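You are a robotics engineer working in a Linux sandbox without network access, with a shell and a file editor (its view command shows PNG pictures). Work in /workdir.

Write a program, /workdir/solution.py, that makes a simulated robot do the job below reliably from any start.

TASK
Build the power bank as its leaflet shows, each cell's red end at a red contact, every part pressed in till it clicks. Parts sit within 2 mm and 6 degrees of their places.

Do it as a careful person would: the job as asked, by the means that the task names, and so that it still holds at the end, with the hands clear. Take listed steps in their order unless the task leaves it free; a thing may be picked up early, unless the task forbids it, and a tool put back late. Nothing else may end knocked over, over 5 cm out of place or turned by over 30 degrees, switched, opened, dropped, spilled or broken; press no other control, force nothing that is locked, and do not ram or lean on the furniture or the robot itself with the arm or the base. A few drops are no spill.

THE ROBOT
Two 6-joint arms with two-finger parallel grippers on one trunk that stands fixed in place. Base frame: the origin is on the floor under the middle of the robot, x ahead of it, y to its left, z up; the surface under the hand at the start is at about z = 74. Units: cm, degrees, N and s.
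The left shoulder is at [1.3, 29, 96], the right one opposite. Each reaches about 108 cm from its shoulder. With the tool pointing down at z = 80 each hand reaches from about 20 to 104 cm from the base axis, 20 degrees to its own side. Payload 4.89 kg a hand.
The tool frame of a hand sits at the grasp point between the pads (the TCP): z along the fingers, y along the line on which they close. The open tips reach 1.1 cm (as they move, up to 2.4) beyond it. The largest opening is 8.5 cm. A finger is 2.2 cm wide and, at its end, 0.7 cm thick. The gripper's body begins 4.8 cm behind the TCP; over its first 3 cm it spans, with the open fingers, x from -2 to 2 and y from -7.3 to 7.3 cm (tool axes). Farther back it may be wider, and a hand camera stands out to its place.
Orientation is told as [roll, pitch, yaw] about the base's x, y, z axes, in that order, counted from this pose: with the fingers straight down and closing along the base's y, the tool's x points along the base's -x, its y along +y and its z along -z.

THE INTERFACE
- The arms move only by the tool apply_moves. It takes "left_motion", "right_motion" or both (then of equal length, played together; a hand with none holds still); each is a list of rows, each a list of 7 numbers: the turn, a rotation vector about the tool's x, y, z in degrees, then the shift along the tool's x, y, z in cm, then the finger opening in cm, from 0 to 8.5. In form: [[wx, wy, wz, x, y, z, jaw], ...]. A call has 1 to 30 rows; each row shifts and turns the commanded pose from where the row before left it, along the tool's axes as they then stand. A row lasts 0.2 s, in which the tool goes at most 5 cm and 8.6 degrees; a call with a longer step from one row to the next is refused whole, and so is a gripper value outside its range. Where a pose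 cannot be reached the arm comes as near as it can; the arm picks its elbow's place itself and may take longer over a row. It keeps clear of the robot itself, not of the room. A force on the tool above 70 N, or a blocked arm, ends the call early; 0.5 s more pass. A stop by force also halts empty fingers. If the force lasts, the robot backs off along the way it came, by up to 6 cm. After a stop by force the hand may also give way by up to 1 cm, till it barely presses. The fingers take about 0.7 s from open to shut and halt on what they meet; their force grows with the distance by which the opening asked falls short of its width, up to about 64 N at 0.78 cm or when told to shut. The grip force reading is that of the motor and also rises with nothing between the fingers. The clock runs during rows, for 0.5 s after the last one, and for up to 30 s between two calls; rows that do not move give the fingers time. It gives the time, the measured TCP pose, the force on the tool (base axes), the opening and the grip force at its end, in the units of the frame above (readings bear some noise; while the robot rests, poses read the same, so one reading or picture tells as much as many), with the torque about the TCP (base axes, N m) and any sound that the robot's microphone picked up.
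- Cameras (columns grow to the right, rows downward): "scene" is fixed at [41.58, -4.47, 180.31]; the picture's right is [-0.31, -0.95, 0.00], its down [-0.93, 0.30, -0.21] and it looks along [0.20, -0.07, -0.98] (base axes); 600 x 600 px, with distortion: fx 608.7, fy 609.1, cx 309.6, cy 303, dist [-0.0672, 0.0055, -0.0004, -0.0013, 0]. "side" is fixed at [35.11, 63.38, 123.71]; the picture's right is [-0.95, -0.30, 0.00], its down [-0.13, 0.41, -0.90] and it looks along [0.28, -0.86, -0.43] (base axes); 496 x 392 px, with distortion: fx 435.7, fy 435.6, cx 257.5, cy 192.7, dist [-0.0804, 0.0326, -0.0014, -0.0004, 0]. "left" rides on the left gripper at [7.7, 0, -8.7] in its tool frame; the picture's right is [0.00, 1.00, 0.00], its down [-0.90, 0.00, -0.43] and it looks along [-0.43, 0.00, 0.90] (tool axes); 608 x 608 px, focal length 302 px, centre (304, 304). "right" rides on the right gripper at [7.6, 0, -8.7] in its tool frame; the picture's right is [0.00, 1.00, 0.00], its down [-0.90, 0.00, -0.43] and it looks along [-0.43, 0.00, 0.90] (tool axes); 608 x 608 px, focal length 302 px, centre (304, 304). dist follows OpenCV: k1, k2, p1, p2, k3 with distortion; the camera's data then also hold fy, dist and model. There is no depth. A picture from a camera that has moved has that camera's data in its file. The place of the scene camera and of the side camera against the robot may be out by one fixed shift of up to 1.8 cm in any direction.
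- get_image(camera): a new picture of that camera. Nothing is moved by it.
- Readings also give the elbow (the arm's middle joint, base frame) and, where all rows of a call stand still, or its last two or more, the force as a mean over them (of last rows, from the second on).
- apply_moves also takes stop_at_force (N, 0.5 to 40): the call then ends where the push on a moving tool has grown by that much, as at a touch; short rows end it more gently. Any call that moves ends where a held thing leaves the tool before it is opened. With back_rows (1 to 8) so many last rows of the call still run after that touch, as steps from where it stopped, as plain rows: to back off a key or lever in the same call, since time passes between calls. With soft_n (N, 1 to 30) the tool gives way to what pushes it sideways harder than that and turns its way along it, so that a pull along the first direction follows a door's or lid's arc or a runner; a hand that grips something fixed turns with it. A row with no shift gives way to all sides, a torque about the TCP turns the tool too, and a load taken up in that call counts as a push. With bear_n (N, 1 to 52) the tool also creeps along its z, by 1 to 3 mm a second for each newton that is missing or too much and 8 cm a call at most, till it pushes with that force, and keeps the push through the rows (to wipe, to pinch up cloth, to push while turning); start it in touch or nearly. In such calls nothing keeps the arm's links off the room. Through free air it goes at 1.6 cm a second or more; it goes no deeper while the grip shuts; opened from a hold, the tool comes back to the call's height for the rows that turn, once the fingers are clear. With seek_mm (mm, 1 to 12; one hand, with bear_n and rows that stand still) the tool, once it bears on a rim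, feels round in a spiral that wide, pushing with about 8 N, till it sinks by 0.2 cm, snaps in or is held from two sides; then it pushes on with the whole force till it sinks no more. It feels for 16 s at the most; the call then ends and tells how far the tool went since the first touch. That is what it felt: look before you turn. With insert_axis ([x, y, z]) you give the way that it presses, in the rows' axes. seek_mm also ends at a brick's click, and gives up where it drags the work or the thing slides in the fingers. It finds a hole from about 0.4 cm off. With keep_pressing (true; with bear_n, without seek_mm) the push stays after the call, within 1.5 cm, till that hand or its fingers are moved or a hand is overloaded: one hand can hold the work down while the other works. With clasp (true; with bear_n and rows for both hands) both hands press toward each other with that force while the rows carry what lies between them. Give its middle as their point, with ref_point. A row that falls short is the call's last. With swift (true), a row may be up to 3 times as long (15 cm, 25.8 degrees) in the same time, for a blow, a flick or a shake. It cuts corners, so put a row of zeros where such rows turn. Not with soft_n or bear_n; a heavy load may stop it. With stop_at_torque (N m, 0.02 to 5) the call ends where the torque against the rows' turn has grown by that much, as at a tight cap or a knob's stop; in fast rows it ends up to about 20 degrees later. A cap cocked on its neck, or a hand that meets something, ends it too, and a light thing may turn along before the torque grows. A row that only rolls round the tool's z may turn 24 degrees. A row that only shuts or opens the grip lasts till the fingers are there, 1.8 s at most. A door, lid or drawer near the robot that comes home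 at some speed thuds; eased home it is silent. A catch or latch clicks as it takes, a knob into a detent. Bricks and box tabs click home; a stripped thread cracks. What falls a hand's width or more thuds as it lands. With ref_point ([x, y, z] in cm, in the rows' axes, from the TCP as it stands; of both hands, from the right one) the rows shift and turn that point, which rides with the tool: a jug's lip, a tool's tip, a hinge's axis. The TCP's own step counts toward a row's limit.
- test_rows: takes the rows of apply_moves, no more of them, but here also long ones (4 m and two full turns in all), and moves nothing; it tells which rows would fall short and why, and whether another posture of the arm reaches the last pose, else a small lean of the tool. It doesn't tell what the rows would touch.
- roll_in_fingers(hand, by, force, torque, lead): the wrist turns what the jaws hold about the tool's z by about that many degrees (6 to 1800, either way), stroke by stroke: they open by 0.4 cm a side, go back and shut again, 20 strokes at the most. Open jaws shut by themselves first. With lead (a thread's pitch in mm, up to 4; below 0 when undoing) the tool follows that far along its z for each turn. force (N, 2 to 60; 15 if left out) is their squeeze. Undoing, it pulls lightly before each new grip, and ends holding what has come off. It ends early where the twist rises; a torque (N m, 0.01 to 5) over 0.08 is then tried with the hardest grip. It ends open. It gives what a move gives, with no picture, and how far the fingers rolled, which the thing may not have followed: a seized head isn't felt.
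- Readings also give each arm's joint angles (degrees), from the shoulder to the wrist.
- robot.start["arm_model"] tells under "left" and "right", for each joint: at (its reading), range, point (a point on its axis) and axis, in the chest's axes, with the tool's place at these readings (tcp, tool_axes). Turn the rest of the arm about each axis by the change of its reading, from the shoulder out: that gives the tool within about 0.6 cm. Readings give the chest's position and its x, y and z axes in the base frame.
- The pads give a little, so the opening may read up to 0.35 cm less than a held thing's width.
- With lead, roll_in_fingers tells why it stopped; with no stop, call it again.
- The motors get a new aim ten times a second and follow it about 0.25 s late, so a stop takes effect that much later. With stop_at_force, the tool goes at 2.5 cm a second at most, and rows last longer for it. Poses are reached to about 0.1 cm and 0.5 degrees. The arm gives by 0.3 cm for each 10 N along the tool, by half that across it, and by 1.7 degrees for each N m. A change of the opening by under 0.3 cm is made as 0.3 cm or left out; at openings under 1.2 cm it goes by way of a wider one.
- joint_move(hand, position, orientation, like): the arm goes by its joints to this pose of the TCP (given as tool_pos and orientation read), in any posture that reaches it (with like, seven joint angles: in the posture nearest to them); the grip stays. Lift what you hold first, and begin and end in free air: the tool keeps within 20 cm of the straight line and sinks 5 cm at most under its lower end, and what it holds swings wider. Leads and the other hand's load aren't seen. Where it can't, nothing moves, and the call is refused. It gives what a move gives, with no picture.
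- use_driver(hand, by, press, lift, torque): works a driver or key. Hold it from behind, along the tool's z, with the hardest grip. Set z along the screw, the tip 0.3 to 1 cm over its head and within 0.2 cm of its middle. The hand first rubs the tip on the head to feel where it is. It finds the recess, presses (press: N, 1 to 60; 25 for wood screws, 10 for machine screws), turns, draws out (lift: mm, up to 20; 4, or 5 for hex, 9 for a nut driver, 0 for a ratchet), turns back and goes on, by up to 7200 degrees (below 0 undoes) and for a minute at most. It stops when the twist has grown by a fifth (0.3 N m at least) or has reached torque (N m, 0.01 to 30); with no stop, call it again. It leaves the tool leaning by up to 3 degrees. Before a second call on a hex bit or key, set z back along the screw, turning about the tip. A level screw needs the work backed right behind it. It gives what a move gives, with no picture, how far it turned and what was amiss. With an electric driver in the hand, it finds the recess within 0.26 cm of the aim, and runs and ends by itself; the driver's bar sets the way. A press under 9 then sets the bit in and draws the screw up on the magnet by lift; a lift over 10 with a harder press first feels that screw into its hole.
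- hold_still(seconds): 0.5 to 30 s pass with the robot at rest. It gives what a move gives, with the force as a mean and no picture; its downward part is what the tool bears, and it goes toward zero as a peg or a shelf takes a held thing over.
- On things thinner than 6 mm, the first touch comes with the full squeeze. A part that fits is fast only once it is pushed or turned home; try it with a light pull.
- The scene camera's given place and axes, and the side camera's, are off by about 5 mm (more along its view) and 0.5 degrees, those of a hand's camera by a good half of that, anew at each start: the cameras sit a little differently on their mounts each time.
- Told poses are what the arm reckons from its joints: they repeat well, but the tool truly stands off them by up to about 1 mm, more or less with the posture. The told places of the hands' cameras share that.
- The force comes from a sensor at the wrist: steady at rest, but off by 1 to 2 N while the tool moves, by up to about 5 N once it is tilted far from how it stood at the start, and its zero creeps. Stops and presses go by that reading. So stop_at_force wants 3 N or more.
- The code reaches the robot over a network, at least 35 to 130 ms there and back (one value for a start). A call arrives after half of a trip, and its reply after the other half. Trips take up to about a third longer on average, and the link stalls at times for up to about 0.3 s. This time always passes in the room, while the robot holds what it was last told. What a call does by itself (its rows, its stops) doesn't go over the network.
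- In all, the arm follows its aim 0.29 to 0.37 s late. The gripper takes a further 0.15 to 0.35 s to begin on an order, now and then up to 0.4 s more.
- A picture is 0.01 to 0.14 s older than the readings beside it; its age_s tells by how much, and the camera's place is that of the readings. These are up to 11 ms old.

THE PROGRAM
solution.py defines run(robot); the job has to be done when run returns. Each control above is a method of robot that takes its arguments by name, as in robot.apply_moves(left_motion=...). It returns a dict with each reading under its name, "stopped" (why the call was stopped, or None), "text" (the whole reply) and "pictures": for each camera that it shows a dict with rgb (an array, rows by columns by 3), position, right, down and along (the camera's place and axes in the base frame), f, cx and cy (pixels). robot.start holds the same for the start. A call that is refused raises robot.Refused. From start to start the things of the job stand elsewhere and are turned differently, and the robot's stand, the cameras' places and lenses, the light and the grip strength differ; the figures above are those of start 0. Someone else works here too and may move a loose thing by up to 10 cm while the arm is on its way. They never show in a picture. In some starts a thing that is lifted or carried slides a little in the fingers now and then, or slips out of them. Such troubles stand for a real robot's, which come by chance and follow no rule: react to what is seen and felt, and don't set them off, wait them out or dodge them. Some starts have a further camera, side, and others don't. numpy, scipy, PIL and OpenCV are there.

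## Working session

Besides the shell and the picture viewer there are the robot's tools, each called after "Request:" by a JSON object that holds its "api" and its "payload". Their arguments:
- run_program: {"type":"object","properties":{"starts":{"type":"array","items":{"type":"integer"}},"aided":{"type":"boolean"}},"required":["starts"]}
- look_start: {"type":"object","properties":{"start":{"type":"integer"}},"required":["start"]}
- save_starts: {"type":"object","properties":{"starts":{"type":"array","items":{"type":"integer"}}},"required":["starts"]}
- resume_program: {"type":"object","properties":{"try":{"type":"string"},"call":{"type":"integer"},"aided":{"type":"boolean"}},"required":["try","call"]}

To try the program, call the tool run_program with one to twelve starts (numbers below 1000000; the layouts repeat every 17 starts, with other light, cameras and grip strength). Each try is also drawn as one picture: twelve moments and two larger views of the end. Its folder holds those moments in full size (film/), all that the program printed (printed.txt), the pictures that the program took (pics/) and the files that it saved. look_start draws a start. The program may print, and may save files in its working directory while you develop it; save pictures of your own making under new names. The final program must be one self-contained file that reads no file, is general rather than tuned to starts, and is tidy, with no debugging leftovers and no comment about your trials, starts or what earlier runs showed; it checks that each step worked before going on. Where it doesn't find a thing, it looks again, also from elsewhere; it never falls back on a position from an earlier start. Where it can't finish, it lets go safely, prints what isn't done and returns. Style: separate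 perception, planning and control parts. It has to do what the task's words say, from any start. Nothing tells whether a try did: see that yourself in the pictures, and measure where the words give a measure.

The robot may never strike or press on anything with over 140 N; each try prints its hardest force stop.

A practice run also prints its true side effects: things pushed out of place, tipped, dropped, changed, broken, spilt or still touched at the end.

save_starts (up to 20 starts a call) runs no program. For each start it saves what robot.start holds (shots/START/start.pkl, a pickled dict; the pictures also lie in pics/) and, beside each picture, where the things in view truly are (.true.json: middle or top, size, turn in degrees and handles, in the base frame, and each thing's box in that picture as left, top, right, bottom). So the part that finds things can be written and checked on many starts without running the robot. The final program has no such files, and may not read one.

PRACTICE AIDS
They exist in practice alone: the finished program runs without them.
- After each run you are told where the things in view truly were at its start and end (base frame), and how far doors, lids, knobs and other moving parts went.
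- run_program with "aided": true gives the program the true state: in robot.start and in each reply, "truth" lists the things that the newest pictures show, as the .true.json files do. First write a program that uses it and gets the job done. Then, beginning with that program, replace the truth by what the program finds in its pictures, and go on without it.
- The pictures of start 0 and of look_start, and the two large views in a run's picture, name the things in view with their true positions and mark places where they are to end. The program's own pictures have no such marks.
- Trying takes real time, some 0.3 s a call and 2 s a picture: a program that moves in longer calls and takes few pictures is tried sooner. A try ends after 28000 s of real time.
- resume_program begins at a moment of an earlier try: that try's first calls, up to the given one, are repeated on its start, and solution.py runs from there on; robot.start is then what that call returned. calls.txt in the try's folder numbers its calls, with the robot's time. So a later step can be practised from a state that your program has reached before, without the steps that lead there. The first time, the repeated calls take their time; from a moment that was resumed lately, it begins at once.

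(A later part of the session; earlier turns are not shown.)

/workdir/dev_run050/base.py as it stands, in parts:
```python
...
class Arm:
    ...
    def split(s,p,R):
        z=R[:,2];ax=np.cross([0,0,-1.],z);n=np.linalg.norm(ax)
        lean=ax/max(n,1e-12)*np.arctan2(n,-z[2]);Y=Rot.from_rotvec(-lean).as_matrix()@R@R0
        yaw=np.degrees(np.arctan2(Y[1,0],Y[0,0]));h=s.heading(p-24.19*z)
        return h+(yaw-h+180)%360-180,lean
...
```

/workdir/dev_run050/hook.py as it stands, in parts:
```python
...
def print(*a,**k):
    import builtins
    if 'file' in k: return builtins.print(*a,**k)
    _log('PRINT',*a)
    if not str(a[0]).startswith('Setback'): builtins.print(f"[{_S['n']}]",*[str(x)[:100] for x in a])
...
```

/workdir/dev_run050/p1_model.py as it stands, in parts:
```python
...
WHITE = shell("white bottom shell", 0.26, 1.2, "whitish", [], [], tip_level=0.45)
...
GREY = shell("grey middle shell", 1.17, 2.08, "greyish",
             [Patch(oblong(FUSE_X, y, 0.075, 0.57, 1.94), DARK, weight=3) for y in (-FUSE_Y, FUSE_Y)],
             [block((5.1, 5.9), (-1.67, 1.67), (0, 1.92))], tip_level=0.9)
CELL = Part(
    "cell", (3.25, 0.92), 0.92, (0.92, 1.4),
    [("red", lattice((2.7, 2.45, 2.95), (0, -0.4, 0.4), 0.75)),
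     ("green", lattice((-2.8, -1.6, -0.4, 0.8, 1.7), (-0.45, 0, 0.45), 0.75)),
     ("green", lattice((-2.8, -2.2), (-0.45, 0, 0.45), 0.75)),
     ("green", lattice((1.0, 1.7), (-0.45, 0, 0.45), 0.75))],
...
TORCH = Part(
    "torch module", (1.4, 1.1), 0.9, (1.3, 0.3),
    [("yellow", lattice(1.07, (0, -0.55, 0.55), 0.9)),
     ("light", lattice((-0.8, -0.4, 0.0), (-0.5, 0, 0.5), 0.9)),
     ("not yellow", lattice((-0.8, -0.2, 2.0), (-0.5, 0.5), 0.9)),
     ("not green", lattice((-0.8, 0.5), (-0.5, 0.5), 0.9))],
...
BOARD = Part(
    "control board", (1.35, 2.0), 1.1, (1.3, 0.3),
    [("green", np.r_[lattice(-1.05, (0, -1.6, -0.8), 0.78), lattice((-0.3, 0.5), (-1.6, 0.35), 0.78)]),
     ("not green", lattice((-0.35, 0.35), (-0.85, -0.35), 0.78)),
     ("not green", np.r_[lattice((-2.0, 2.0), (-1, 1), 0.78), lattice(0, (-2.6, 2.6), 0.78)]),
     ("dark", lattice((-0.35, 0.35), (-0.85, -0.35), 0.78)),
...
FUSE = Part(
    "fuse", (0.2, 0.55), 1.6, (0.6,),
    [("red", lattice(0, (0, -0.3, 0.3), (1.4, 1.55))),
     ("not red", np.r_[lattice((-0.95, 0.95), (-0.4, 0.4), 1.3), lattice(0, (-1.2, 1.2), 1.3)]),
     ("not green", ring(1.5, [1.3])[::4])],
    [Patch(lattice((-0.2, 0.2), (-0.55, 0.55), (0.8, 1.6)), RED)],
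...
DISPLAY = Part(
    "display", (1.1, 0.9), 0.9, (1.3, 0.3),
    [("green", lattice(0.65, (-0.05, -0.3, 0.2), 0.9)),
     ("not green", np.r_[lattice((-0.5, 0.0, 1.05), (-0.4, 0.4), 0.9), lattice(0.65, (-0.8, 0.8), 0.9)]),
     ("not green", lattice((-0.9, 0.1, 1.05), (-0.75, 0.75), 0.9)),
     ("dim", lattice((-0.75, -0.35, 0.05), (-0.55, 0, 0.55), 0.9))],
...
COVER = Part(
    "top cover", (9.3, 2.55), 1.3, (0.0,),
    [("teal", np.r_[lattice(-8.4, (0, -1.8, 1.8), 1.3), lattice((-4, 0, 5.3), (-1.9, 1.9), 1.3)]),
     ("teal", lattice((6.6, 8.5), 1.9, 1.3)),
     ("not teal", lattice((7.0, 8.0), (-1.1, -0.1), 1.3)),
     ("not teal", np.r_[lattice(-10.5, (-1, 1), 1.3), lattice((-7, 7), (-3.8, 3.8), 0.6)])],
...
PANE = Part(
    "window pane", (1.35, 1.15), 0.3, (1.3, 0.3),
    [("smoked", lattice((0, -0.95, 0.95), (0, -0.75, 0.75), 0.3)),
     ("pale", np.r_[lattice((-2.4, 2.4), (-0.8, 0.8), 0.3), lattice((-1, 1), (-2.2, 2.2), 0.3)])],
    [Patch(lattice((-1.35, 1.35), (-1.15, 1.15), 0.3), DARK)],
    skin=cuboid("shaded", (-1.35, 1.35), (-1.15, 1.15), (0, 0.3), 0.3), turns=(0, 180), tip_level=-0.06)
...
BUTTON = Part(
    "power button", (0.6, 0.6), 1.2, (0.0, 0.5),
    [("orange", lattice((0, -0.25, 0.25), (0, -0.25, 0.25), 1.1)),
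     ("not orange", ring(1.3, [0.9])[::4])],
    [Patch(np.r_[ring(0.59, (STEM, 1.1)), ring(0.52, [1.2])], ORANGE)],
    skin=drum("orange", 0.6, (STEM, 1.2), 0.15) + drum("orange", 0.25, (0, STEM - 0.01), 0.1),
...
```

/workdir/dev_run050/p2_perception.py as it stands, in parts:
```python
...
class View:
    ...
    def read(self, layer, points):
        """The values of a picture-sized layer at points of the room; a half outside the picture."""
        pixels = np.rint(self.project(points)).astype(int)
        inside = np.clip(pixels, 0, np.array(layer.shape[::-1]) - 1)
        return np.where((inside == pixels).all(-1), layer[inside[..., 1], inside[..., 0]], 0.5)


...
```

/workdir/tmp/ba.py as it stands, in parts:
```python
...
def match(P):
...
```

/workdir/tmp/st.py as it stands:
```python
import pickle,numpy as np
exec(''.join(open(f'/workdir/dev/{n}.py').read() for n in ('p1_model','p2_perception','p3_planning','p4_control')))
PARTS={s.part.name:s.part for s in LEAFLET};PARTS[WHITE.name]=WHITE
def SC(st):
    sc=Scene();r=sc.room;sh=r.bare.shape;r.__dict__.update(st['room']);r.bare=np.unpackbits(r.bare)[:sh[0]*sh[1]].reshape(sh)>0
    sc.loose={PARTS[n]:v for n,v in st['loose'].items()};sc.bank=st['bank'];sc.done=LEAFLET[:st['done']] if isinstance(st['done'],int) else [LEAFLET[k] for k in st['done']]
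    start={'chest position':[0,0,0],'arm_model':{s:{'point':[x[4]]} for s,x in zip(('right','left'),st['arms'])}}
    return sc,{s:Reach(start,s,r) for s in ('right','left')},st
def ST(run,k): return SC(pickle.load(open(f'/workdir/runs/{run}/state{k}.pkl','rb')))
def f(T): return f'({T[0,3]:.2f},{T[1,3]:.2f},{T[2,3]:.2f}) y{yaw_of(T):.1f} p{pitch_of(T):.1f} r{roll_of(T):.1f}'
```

Request:
{"api": "resume_program", "payload": {"try": "050_start207", "call": 486, "aided": true}}

```text
start 207: the program ran to its end; ended at 833 s after 162 calls; force stops 0; side effects: pb cover is still touched; picture: runs/053_start207/film.png
truly, at the start (base frame, cm): white bottom shell middle [54.3, -17.2, 74.7], turned 55.0 degrees; grey middle shell middle [49.2, -39.1, 75.2], turned 46.0 degrees; torch module middle [69.5, -7.3, 75.7], turned -98.0 degrees; green control board middle [72.3, -12.7, 75.8], turned -84.0 degrees; charge display middle [75.1, -7.3, 75.7], turned -80.0 degrees; red blade fuse middle [75.1, -17.7, 75.4], turned -90.0 degrees; red blade fuse middle [69.5, -17.7, 75.4], turned -90.0 degrees; teal top cover middle [76.2, -40.3, 74.6], turned -95.0 degrees; smoked window pane middle [75.1, -24.3, 75.4], turned -97.0 degrees; orange power button middle [48.6, -3.8, 74.6], turned -50.0 degrees; green lithium cell middle [40.2, 0.6, 74.9], turned -88.0 degrees; green lithium cell middle [62.1, 19.9, 74.9], turned -139.0 degrees; green lithium cell middle [65.9, 11.7, 75.4], turned -90.0 degrees; green lithium cell middle [82.7, 15.3, 74.9], turned 2.0 degrees; green lithium cell middle [57.5, 2.3, 75.4], turned 90.0 degrees; green lithium cell middle [61.7, 2.3, 75.4], turned -90.0 degrees
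truly, at the end (base frame, cm): white bottom shell middle [56.0, -16.3, 74.7], turned -90.0 degrees; grey middle shell middle [56.0, -16.3, 76.4], turned -90.0 degrees; torch module middle [56.1, -23.6, 74.7], turned -90.0 degrees; green control board middle [56.1, -23.8, 76.9], turned -90.0 degrees; charge display middle [55.5, -23.8, 77.6], turned -90.0 degrees; red blade fuse middle [57.0, -21.8, 77.2], turned -90.0 degrees; red blade fuse middle [55.1, -21.8, 77.2], turned -90.0 degrees; teal top cover middle [56.1, -16.3, 78.7], turned -91.0 degrees; smoked window pane middle [75.1, -24.3, 75.4], turned -97.0 degrees; orange power button middle [48.6, -3.8, 74.6], turned -50.0 degrees; green lithium cell middle [54.9, -10.6, 75.2], turned -90.0 degrees; green lithium cell middle [54.9, -10.6, 77.3], turned -90.0 degrees; green lithium cell middle [57.1, -17.7, 77.2], turned -90.0 degrees; green lithium cell middle [57.1, -10.6, 77.3], turned -90.0 degrees; green lithium cell middle [54.9, -17.7, 75.2], turned -90.0 degrees; green lithium cell middle [57.1, -17.7, 75.2], turned -90.0 degrees
start [56.01, -16.25, 80.47] [0.2, 0.1, -90.7]
(0, 0, 0) [-0.03  0.02] 0.1 -0.2 -0.1 z 80.1 [ 0.  -0.3  2.2]
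(0, 0.08, 0) [-0.03  0.06] -0.0 0.3 -0.2 z 79.93 [-0.2  0.   2.1]
(0, -0.08, 0) [ 0.   -0.09] 0.1 0.0 -0.1 z 79.96 [-0.8  0.2  3.1]
(0, 0.16, 0) [0.02 0.13] 0.0 -0.2 0.1 z 80.03 [-0.2  0.3  3.3]
(0, -0.16, 0) [ 0.01 -0.15] 0.2 0.1 -0.2 z 80.0 [0.3 0.  2.7]
(0.08, 0, 0) [0.1  0.02] -0.3 -0.3 -0.1 z 80.02 [-0.1 -0.4  3.6]
(-0.08, 0, 0) [-0.1  -0.02] -0.4 -0.2 0.3 z 80.04 [-0.8  0.8  2.7]
(0.16, 0, 0) [0.14 0.02] -0.3 -0.2 0.0 z 80.03 [-0.1 -0.2  4. ]
(-0.16, 0, 0) [-0.14  0.03] 0.1 -0.1 -0.1 z 80.04 [-0.4  0.3  2.6]
(0, 0, 0.6) [ 0.03 -0.02] 0.7 -0.3 0.2 z 79.88 [ 1.1 -0.6  2.7]
(0, 0, -0.6) [-0.02  0.04] -0.4 0.0 0.1 z 80.03 [-1.3 -0.3  5.6]
(0, 0, 0) [-0.01 -0.03] 0.1 -0.1 0.1 z 80.02 [-0.3  0.5  3.2]
```

```bash
cd /workdir; cp dev_run050/solution_final.py solution.py; cat tmp/shells.py | head -40; cat tmp/inhand.py | head -30; ls runs | cut -d_ -f1 | uniq -c | awk '{printf "%s:%s ",$2,$1}'
```

```text
import re,sys,glob
import numpy as np
for step,name in ((5,'grey middle shell'),(14,'top cover')):
  print(name)
  for d in sorted(glob.glob('runs/0[12]*_start*')):
    try: L=open(d+'/log.txt').read().split('\n')
    except: continue
    on=False;out=[];bank=None;F=0
    for l in L:
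        if '=====' in l:
            on=f'===== {step} ' in l;continue
        if not on: continue
        m=re.search(r'fit (.*?) \[(.*?)\] \((.*?),(.*?),(.*?)\) y(\S+) p(\S+) r(\S+) \[(.*?)\]',l)
        if m:
            x,y,z,yaw,p,r=map(float,m.groups()[2:8])
            if m[1]!=name and ',' in m[2] and 'shell' in m[1]: bank=(x,y,z,yaw)
            if m[1]==name and 'inhand' not in l and ',' not in m[2] and bank and np.hypot(x-bank[0],y-bank[1])<1.5:
                c,s=np.cos(np.radians(bank[3])),np.sin(np.radians(bank[3]))
                s_=f'[u{(x-bank[0])*c+(y-bank[1])*s:+.2f} v{-(x-bank[0])*s+(y-bank[1])*c:+.2f} z{z-bank[2]-(1.2 if step==5 else 2.08):+.2f} y{yaw-bank[3]:+.1f} p{p:+.1f} r{r:+.1f}]'
                if not out or 'SNAP' not in out[-1]:
                    if F: out.append(f'max{F:.0f}');F=0
                    out.append(s_)
        m=re.search(r'tip (\S+) F \[.*?,.*?, (.*?)\] w 0.0',l)
        if m and float(m[2])>3:
            if 'snap' in l: out.append(f'SNAP {F:.0f}->{float(m[2]):.0f} tip{m[1]}');F=0
            else: F=max(F,float(m[2]))
    if out: print(' ',d[5:],' '.join(out[:5]),'...'+out[-1] if len(out)>5 else '')
import re,glob,numpy as np,sys
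R=[]
def err(l):
    m=re.search(r'err \[(.*?)\]',l);return np.array(list(map(float,m[1].split()))) if m else None
for d in sorted(glob.glob('/workdir/runs/*')):
    if int(d[14:17])<22: continue
    try: L=open(d+'/log.txt').read().split('\n')
    except: continue
    pre=None
    for i,l in enumerate(L):
        if 'fit cell' in l and 'SEIZE' in L[i+1] and err(l) is not None:
            yaw=float(re.search(r' y(\S+)',l)[1]);pre=(err(l),yaw,L[i+1][:8])
        if 'fit cell' in l and 'inhand' in l and pre and err(l) is not None and 'shell' in L[i+1] and err(L[i+1]) is not None:
            yaw=np.radians(float(re.search(r' y(\S+)',l)[1]));ax=np.array([np.cos(yaw),np.sin(yaw),0])
            a=np.radians(pre[1]);ax0=np.array([np.cos(a),np.sin(a),0])
            ih=re.search(r'inhand \((.*?),(.*?),(.*?)\) y(\S+)',l);flip=abs(float(ih[4]))>90
            sup=float(re.search(r'r\S+ \[(.*?)\]',l)[1])
            R.append((d[14:],l[:6],(err(l)-err(L[i+1]))@ax,pre[0]@ax0,float(ih[1])*(-1 if flip else 1),flip,sup,err(l)[2]-err(L[i+1])[2],err(L[i+1])@ax));pre=None
R=[r for r in R if abs(r[2])<0.4 and abs(r[7])<0.4 and abs(r[3])<0.4]
A=np.array([r[2:] for r in R],float);print(len(A))
for f in (0,1):
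    s=(A[:,3]==f)&(abs(A[:,2])<0.25);a=A[s]
    print('flip',f,s.sum(),'inhand err mean %.3f sd %.3f'%(a[:,0].mean(),a[:,0].std()),'pre err %.3f sd %.3f'%(a[:,1].mean(),a[:,1].std()),'corr %.3f sd %.3f'%(a[:,2].mean(),a[:,2].std()),'prior-only err %.3f sd %.3f'%((a[:,0]-a[:,2]).mean(),(a[:,0]-a[:,2]).std()),'half %.3f sd %.3f'%((a[:,0]-a[:,2]/2).mean(),(a[:,0]-a[:,2]/2).std()),'z err %.3f %.3f'%(a[:,5].mean(),a[:,5].std()),np.corrcoef(a[:,0],a[:,5])[0,1])
for r in sorted(R,key=lambda r:-abs(r[2]))[:14]: print(r[0],r[1],np.round(np.array(r[2:],float),2))
002:1 003:1 004:1 005:1 006:1 007:4 008:1 009:1 010:1 011:1 012:1 013:1 014:1 015:1 016:6 017:6 018:1 019:1 020:9 021:8 022:2 023:6 024:4 025:8 026:1 027:1 028:1 029:1 030:8 031:4 032:1 033:6 034:1 035:8 036:10 037:12 038:8 039:1 040:1 041:8 042:1 043:12 044:1 045:1 046:1 047:1 048:1 049:6 050:12 051:2 052:1 053:1 
```

```bash
cd /workdir; cat > tmp/sh2.py <<'EOF'
import re,sys,glob,numpy as np
rows=[]
for d in sorted(glob.glob('/workdir/runs/*_start*')):
    if int(d[14:17])<int(sys.argv[1]): continue
    try: L=open(d+'/log.txt').read().split('\n')
    except: continue
    for step,name in ((5,'grey middle shell'),(14,'top cover')):
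        on=False;ih=bank=None;cur=None
        for i,l in enumerate(L):
            if '=====' in l:
                on=f'===== {step} ' in l;cur=None;continue
            if not on: continue
            m=re.search(r'fit (.*?) \[(.*?)\] \((.*?),(.*?),(.*?)\) y(\S+) p(\S+) r(\S+) \[(.*?)\]',l)
            if m:
                if 'inhand' in l:
                    k=re.search(r'inhand \((.*?),(.*?),(.*?)\) y(\S+) p(\S+)',l);ih=list(map(float,k.groups()));e=re.search(r'err \[(.*?)\]',l);ez=float(e[1].split()[2]) if e else np.nan
                elif m[1]!=name and ih and 'inhand' in L[i-1]:
                    bank=list(map(float,m.groups()[2:6]));e=re.search(r'err \[(.*?)\]',l)
                    cur=dict(run=d[14:],n=l.split()[0],name=name[:4],ih=ih,bank=bank,first=None,sways=0,press=0,out='',ez=ez-(float(e[1].split()[2]) if e else np.nan));rows.append(cur)
                continue
            m=re.match(r'\[\d+\] [rl] (\d+) \[(.*?)\] \[(.*?)\] tip (\S+) F \[(.*?)\] w (\S+) (\S+)',l)
            if m and cur:
                n=int(m[1]);p=eval(m[2]);o=eval(m[3]);F=eval(m[5]);w=float(m[6]);g=float(m[7])
                if w>4 and g>5 and not cur['out']:
                    h=p[2]+cur['ih'][2]-cur['bank'][2]-(1.2 if step==5 else 2.08)
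                    if n==1:
                        cur['last']=h
                        if not cur['sways']: cur['first']=h
                        if 'yaw' not in cur: cur['yaw']=(o[2]+cur['ih'][3]-cur['bank'][3]+90)%180-90
                    if n==6 and cur['first'] is not None: cur['sways']+=1
                if w==0 and n==3 and not cur['out']: cur['press']+=1
                if 'snap' in l and not cur['out']: cur['out']='snap'
            if cur and 'PRINT' in l and not cur['out']: cur['out']=l.split('PRINT')[1][10:60]
rows=[r for r in rows if r['first'] is not None]
for nm in ('grey','top '):
    R=[r for r in rows if r['name']==nm];print(nm,len(R),'sways',np.bincount([r['sways'] for r in R]),'press',np.bincount([r['press'] for r in R]),'yaw sd',np.std([r['yaw'] for r in R]).round(2),'ez',np.nanmedian([r['ez'] for r in R]))
    for r in R:
        if r['sways'] or r['press']!=1 or r['out']!='snap' or abs(r['yaw'])>0.45: print('  ',r['run'],r['n'],f"yaw{r['yaw']:+.1f} first{r['first']:.2f} last{r['last']:.2f} sw{r['sways']} pr{r['press']} ih{r['ih']} ez{r['ez']:.2f}",r['out'])
EOF
python3 tmp/sh2.py 30
```

```text
grey 71 sways [63  6  1  1] press [ 1 67  3] yaw sd 0.17 ez -0.08
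   030_start26 [271] yaw+0.0 first0.28 last0.15 sw1 pr1 ih[-0.06, 0.01, -2.96, 0.1, 0.1] ez-0.08 snap
   030_start31 [344] yaw+0.0 first0.29 last0.14 sw1 pr1 ih[-0.07, 0.02, -2.89, 0.2, 0.5] ez-0.09 snap
   033_start40 [225] yaw+0.1 first0.22 last0.10 sw1 pr1 ih[0.01, -0.02, -2.93, -0.1, 0.2] ez-0.11 snap
   035_start46 [223] yaw-0.1 first0.15 last0.12 sw1 pr1 ih[0.03, 0.01, -2.9, 0.3, -0.1] ez-0.09 snap
   035_start48 [236] yaw-0.2 first0.08 last0.08 sw0 pr2 ih[-0.14, 0.01, -3.0, -0.1, 12.0] ez-0.03 snap
   037_start110 [228] yaw+0.3 first0.54 last0.51 sw3 pr0 ih[-0.03, 0.02, -2.94, 0.2, 0.0] ez-0.05 the grey middle shell does not enter its seat
   037_start111 [289] yaw+0.0 first0.24 last0.14 sw1 pr1 ih[-0.07, -0.01, -3.02, -0.2, 0.0] ez-0.04 snap
   037_start114 [219] yaw+0.2 first0.29 last0.14 sw2 pr1 ih[-0.09, 0.0, -2.83, 0.1, -0.5] ez-0.08 snap
   037_start116 [240] yaw-0.1 first0.08 last0.08 sw0 pr2 ih[-0.12, 0.04, -2.95, 0.1, 12.1] ez-0.12 snap
   038_start122 [226] yaw-0.1 first0.21 last0.11 sw1 pr1 ih[0.05, -0.01, -2.97, 0.3, 0.2] ez-0.14 snap
   041_start133 [229] yaw+0.0 first0.06 last0.06 sw0 pr2 ih[-0.21, 0.02, -2.93, 0.2, 12.0] ez-0.11 snap
top  68 sways [44 18  2  4] press [ 2 49 10  1  0  5  1] yaw sd 0.17 ez -0.07500000000000001
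   030_start27 [633] yaw+0.0 first0.20 last0.03 sw1 pr1 ih[0.03, 0.03, -2.48, -0.1, 0.3] ez-0.07 snap
   030_start29 [537] yaw+0.1 first0.24 last0.12 sw1 pr2 ih[1.96, -0.02, -2.41, -0.1, 0.4] ez-0.09 snap
   030_start30 [677] yaw-0.2 first0.15 last0.15 sw0 pr2 ih[-2.1, 0.02, -2.48, 0.0, 0.4] ez-0.10 snap
   033_start38 [894] yaw+0.3 first0.22 last0.11 sw1 pr2 ih[-0.04, -0.0, -2.36, -0.4, 0.5] ez-0.05 snap
   033_start41 [973] yaw+0.1 first0.15 last0.02 sw1 pr2 ih[-0.21, 0.0, -2.57, -0.2, 12.1] ez-0.05 snap
   035_start39 [487] yaw+0.0 first0.11 last0.11 sw0 pr2 ih[-0.01, 0.06, -2.52, 0.5, 0.6] ez-0.12 snap
   035_start46 [554] yaw+0.0 first0.56 last0.22 sw3 pr5 ih[1.93, -0.12, -2.5, -0.9, 1.0] ez0.34 the top cover has not clicked in
   035_start47 [529] yaw-0.0 first0.17 last0.14 sw1 pr5 ih[-2.01, -0.04, -2.48, -0.2, 0.1] ez-0.11 snap
   035_start48 [578] yaw+0.1 first0.21 last0.09 sw1 pr1 ih[-4.08, 0.03, -2.66, -0.4, 0.3] ez0.00 snap
   037_start110 [510] yaw+0.0 first0.17 last0.09 sw1 pr1 ih[-0.04, 0.01, -2.49, 0.3, 0.3] ez-0.13 snap
   037_start114 [482] yaw+0.2 first0.28 last0.12 sw1 pr2 ih[2.01, 0.03, -2.46, -0.0, 0.5] ez-0.06 snap
   037_start116 [689] yaw-0.3 first0.28 last0.09 sw3 pr1 ih[-4.09, 0.06, -2.55, -0.5, -1.2] ez0.24 snap
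   037_start117 [600] yaw-0.3 first0.21 last0.12 sw1 pr1 ih[-0.08, -0.01, -2.48, -0.2, 0.2] ez-0.03 snap
   037_start118 [536] yaw+0.0 first0.56 last0.48 sw3 pr0 ih[0.12, -0.15, -2.46, -0.2, -0.4] ez0.40 snap
   037_start120 [507] yaw-0.2 first0.09 last0.09 sw0 pr6 ih[-0.12, 0.02, -2.55, -0.3, 12.4] ez-0.08 the top cover has not clicked in
   037_start120 [603] yaw+0.3 first0.18 last0.05 sw1 pr1 ih[-0.0, -0.0, -2.47, 0.1, 0.5] ez-0.06 snap
   037_start121 [596] yaw-0.2 first0.23 last0.11 sw1 pr1 ih[-0.03, -0.01, -2.51, -0.2, 0.7] ez-0.11 snap
   038_start126 [739] yaw-0.3 first0.21 last0.11 sw1 pr1 ih[-0.0, -0.02, -2.39, -0.2, 0.1] ez-0.09 snap
   038_start127 [1034] yaw+0.2 first-0.01 last-0.06 sw1 pr2 ih[-3.96, 0.01, -2.75, -0.0, -2.8] ez0.02 snap
   038_start128 [853] yaw-0.2 first0.46 last0.38 sw3 pr0 ih[0.01, -0.01, -2.5, -0.1, 0.1] ez-0.06 the top cover does not enter its seat
   041_start130 [988] yaw+0.2 first0.18 last0.13 sw1 pr5 ih[0.03, 0.01, -2.5, -0.1, 0.3] ez-0.08 the top cover has not clicked in
   041_start136 [707] yaw-0.1 first0.22 last0.03 sw1 pr1 ih[0.04, 0.0, -2.54, 0.0, 0.6] ez-0.06 snap
   041_start137 [740] yaw+0.0 first0.24 last0.14 sw1 pr2 ih[0.05, 0.01, -2.48, -0.1, 0.4] ez-0.05 snap
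   043_start140 [586] yaw-0.3 first0.20 last0.08 sw2 pr1 ih[-0.06, 0.02, -2.54, 0.0, -0.1] ez-0.06 snap
   043_start141 [488] yaw-0.2 first0.08 last0.08 sw0 pr5 ih[0.03, 0.03, -2.48, 0.1, 0.4] ez-0.14 the top cover has not clicked in
   043_start141 [577] yaw-0.1 first0.19 last0.03 sw1 pr1 ih[0.02, -0.04, -2.48, -0.3, 1.1] ez-0.14 snap
   043_start142 [491] yaw+0.2 first0.24 last0.13 sw1 pr2 ih[2.04, 0.02, -2.49, -0.2, 0.5] ez-0.05 snap
   043_start143 [527] yaw+0.1 first0.10 last0.10 sw0 pr3 ih[-0.17, -0.01, -2.67, -0.3, 12.4] ez-0.06 snap
   043_start144 [515] yaw+0.1 first0.26 last0.12 sw2 pr1 ih[-0.04, -0.04, -2.52, -0.0, 0.5] ez-0.02 snap
   043_start145 [501] yaw-0.2 first0.12 last0.12 sw0 pr2 ih[-0.01, -0.03, -2.65, 179.7, -0.9] ez-0.09 snap
   043_start146 [593] yaw+0.1 first0.15 last0.15 sw0 pr5 ih[-0.04, -0.03, -2.55, -0.4, 0.6] ez-0.11 snap
   049_start155 [974] yaw+0.5 first0.06 last0.06 sw0 pr1 ih[0.04, -0.02, -2.53, -0.0, 0.4] ez-0.11 snap
```

```bash
cd /workdir; cat > tmp/ih2.py <<'EOF'
import re,sys,glob,numpy as np,collections
R=collections.defaultdict(list)
def err(l):
    m=re.search(r'err \[(.*?)\]',l);return np.array(list(map(float,m[1].split()))) if m else None
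for d in sorted(glob.glob('/workdir/runs/*_start*')):
    if int(d[14:17])<int(sys.argv[1]): continue
    try: L=open(d+'/log.txt').read().split('\n')
    except: continue
    for i,l in enumerate(L[:-2]):
        if 'inhand' in l and err(l) is not None and 'fit' in L[i+1] and 'inhand' not in L[i+1] and err(L[i+1]) is not None:
            name=re.search(r'fit (.*?) \[',l)[1];yaw=np.radians(float(re.search(r' y(\S+)',l)[1]));e=err(l)-err(L[i+1])
            ih=list(map(float,re.search(r'inhand \((.*?),(.*?),(.*?)\) y(\S+) p(\S+)',l).groups()))
            e=np.array([e[0]*np.cos(yaw)+e[1]*np.sin(yaw),-e[0]*np.sin(yaw)+e[1]*np.cos(yaw),e[2]])
            if abs(e).max()>1.5: continue
            out=''
            for k in L[i+1:i+140]:
                if 'snap' in k: out='snap';break
                if 'PRINT' in k: out=k.split('PRINT')[1][10:60];break
            R[name].append((d[14:],l.split()[0],e,ih,float(re.search(r'r\S+ \[(.*?)\]',l)[1]),l.split('tilt')[1].split()[0],out))
for k,v in R.items():
    E=np.array([x[2] for x in v]);med=np.median(E,0);print(k,len(v),'median',med.round(2),'mad',(1.5*np.median(abs(E-med),0)).round(2))
    for x in v:
        if abs(x[2]-med).max()>0.22: print('    ',x[0],x[1],x[2].round(2),x[3],x[4],'tilt',x[5],x[6])
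EOF
python3 tmp/ih2.py 30
```

```text
cell 509 median [-0.06  0.01  0.02] mad [0.05 0.04 0.06]
     030_start31 [406] [ 0.12  0.   -0.29] [0.1, -0.01, -2.11, 0.1, 2.3] 0.61 tilt 13 the cell does not lie ready in its seat
     037_start116 [343] [ 0.12 -0.02 -0.21] [0.13, 0.01, -2.06, 0.1, 2.3] 0.57 tilt 14 the cell lies aslant in its bay
torch module 70 median [-0.    0.   -0.04] mad [0.06 0.04 0.05]
grey middle shell 71 median [ 0.01  0.01 -0.08] mad [0.05 0.05 0.04]
control board 69 median [ 0.01 -0.   -0.03] mad [0.04 0.03 0.04]
fuse 272 median [-0.01  0.   -0.03] mad [0.05 0.06 0.05]
     041_start137 [479] [-0.21 -0.05 -0.5 ] [-0.83, 0.01, -3.57, -0.0, 0.0] 0.67 tilt 180 the right arm stopped: stopped in row 1 (right han
     041_start137 [482] [-0.28 -0.05 -0.45] [-0.86, -0.01, -3.57, -0.0, 0.1] 0.63 tilt 180 the right arm stopped: stopped in row 1 (right han
display 69 median [0. 0. 0.] mad [0.06 0.07 0.04]
     033_start41 [897] [ 0.18 -1.37  0.61] [-0.02, 0.02, -2.81, -0.0, 0.2] 0.88 tilt 0 snap
     033_start41 [903] [0.83 1.05 0.42] [0.02, -0.01, -2.82, 0.1, 0.1] 0.88 tilt 0 snap
     041_start133 [829] [ 1.33 -0.04  0.05] [-0.04, -0.03, -2.82, -0.2, 0.1] 0.88 tilt 1 snap
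     041_start133 [835] [ 0.64  0.04 -0.05] [0.02, -0.01, -2.85, -0.1, 0.0] 0.87 tilt 0 snap
top cover 70 median [-0.01 -0.01 -0.08] mad [0.07 0.04 0.05]
     035_start46 [554] [-0.08 -0.14  0.34] [1.93, -0.12, -2.5, -0.9, 1.0] 0.65 tilt 4 the top cover has not clicked in
     037_start116 [689] [-0.12  0.02  0.24] [-4.09, 0.06, -2.55, -0.5, -1.2] 0.59 tilt 4 snap
     037_start118 [536] [ 0.09 -0.14  0.4 ] [0.12, -0.15, -2.46, -0.2, -0.4] 0.51 tilt 1 snap
     041_start133 [896] [-0.11 -1.03  0.1 ] [-4.06, 0.0, -2.61, -0.4, -2.1] 0.8 tilt 2 snap
power button 72 median [-0.01  0.    0.1 ] mad [0.06 0.06 0.07]
     033_start42 [1380] [-0.07  0.01 -0.25] [-0.05, -0.02, -3.08, -0.0, -0.1] 0.72 tilt 180 the power button has not clicked in
     033_start42 [1440] [-0.15  0.03 -0.31] [-0.12, -0.03, -3.09, -0.0, -0.0] 0.73 tilt 180 the right arm stopped: stopped in row 1 (right han
     033_start42 [1498] [-0.07 -0.05 -0.23] [-0.04, -0.0, -3.1, -0.0, -0.0] 0.72 tilt 180 the power button has not clicked in
     033_start42 [1556] [-0.16 -0.07 -0.23] [-0.13, -0.02, -3.11, -0.0, -0.0] 0.74 tilt 180  power button 
```

```bash
cd /workdir/tmp; cat lv.py; cat > ih3.py <<'EOF'
from lv import *
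import collections
from multiprocessing import Pool
NM={'white bottom shell':'white bottom','grey middle shell':'grey middle','cell':'lithium','torch module':'torch','control board':'control','fuse':'fuse','display':'charge','top cover':'top cover','window pane':'pane','power button':'button'}
P={p.name:p for p in (WHITE,GREY,CELL,TORCH,BOARD,FUSE,DISPLAY,COVER,PANE,BUTTON)}
jobs=[];allsup=collections.defaultdict(list)
for d in sorted(glob.glob('/workdir/runs/*_start*')):
    if int(d[14:17])<25: continue
    try: L=open(d+'/log.txt').read().split('\n')
    except: continue
    for l in L:
        if 'inhand' in l and 'err' in l:
            s=float(re.search(r'r\S+ \[(.*?)\]',l)[1]);n=int(l.split()[0][1:-1]);name=re.search(r'fit (.*?) \[',l)[1];allsup[name].append(s)
            if os.path.exists(f'{d}/v{n}.pkl'): jobs.append((d[14:],n,name,s))
for k,v in allsup.items(): print(k,len(v),np.percentile(v,[1,5,25,50,90]).round(2))
pickle.dump(jobs,open('ihjobs.pkl','wb'));print(len(jobs),sum(j[3]<0.7 for j in jobs))
EOF
python3 ih3.py; nproc
```

```text
from st import *
import sys,glob,time,json,os,re
np.set_printoptions(precision=2,suppress=True,linewidth=170)
def LV(run,n):
    m=pickle.load(open(f'/workdir/runs/{run}/v{n}.pkl','rb'));p=dict(m['cam']);p['rgb']=cv2.imdecode(np.frombuffer(m['png'],np.uint8),1)[...,::-1]
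    e=Eye();e.white=m['white'];e.correction=m['corr'];v=View(p,e,m['hand'],m['opening'],74,[]);v.truth=m['truth'];v.m=m;v.n=n;return v
def crop(v,c,half,size=160):
    p=v.project(np.array([c]))[0];s=half*v.focal/np.linalg.norm(v.camera[:3,3]-c);k=size/2/s
    M=np.array([[k,0,size/2-k*p[0]],[0,k,size/2-k*p[1]]]);return cv2.warpAffine(np.uint8(v.rgb-8)[...,::-1],M,(size,size),flags=cv2.INTER_CUBIC),M
def sheet(ims,n):
    ims=list(ims)
    while len(ims)%n: ims.append(ims[0]*0)
    cv2.imwrite('/workdir/tmp/a.png',np.vstack([np.hstack(ims[k:k+n]) for k in range(0,len(ims),n)]))
cell 680 [0.55 0.57 0.6  0.62 0.65]
torch module 78 [0.83 0.84 0.85 0.87 0.91]
grey middle shell 218 [0.72 0.74 0.78 0.8  0.82]
control board 76 [362.5  371.25 387.75 424.   547.  ]
fuse 304 [0.69 0.73 0.79 0.83 0.88]
display 112 [0.8  0.83 0.85 0.86 0.88]
top cover 167 [0.59 0.66 0.8  0.82 0.84]
power button 80 [0.53 0.59 0.68 0.72 0.77]
1715 720
2
```

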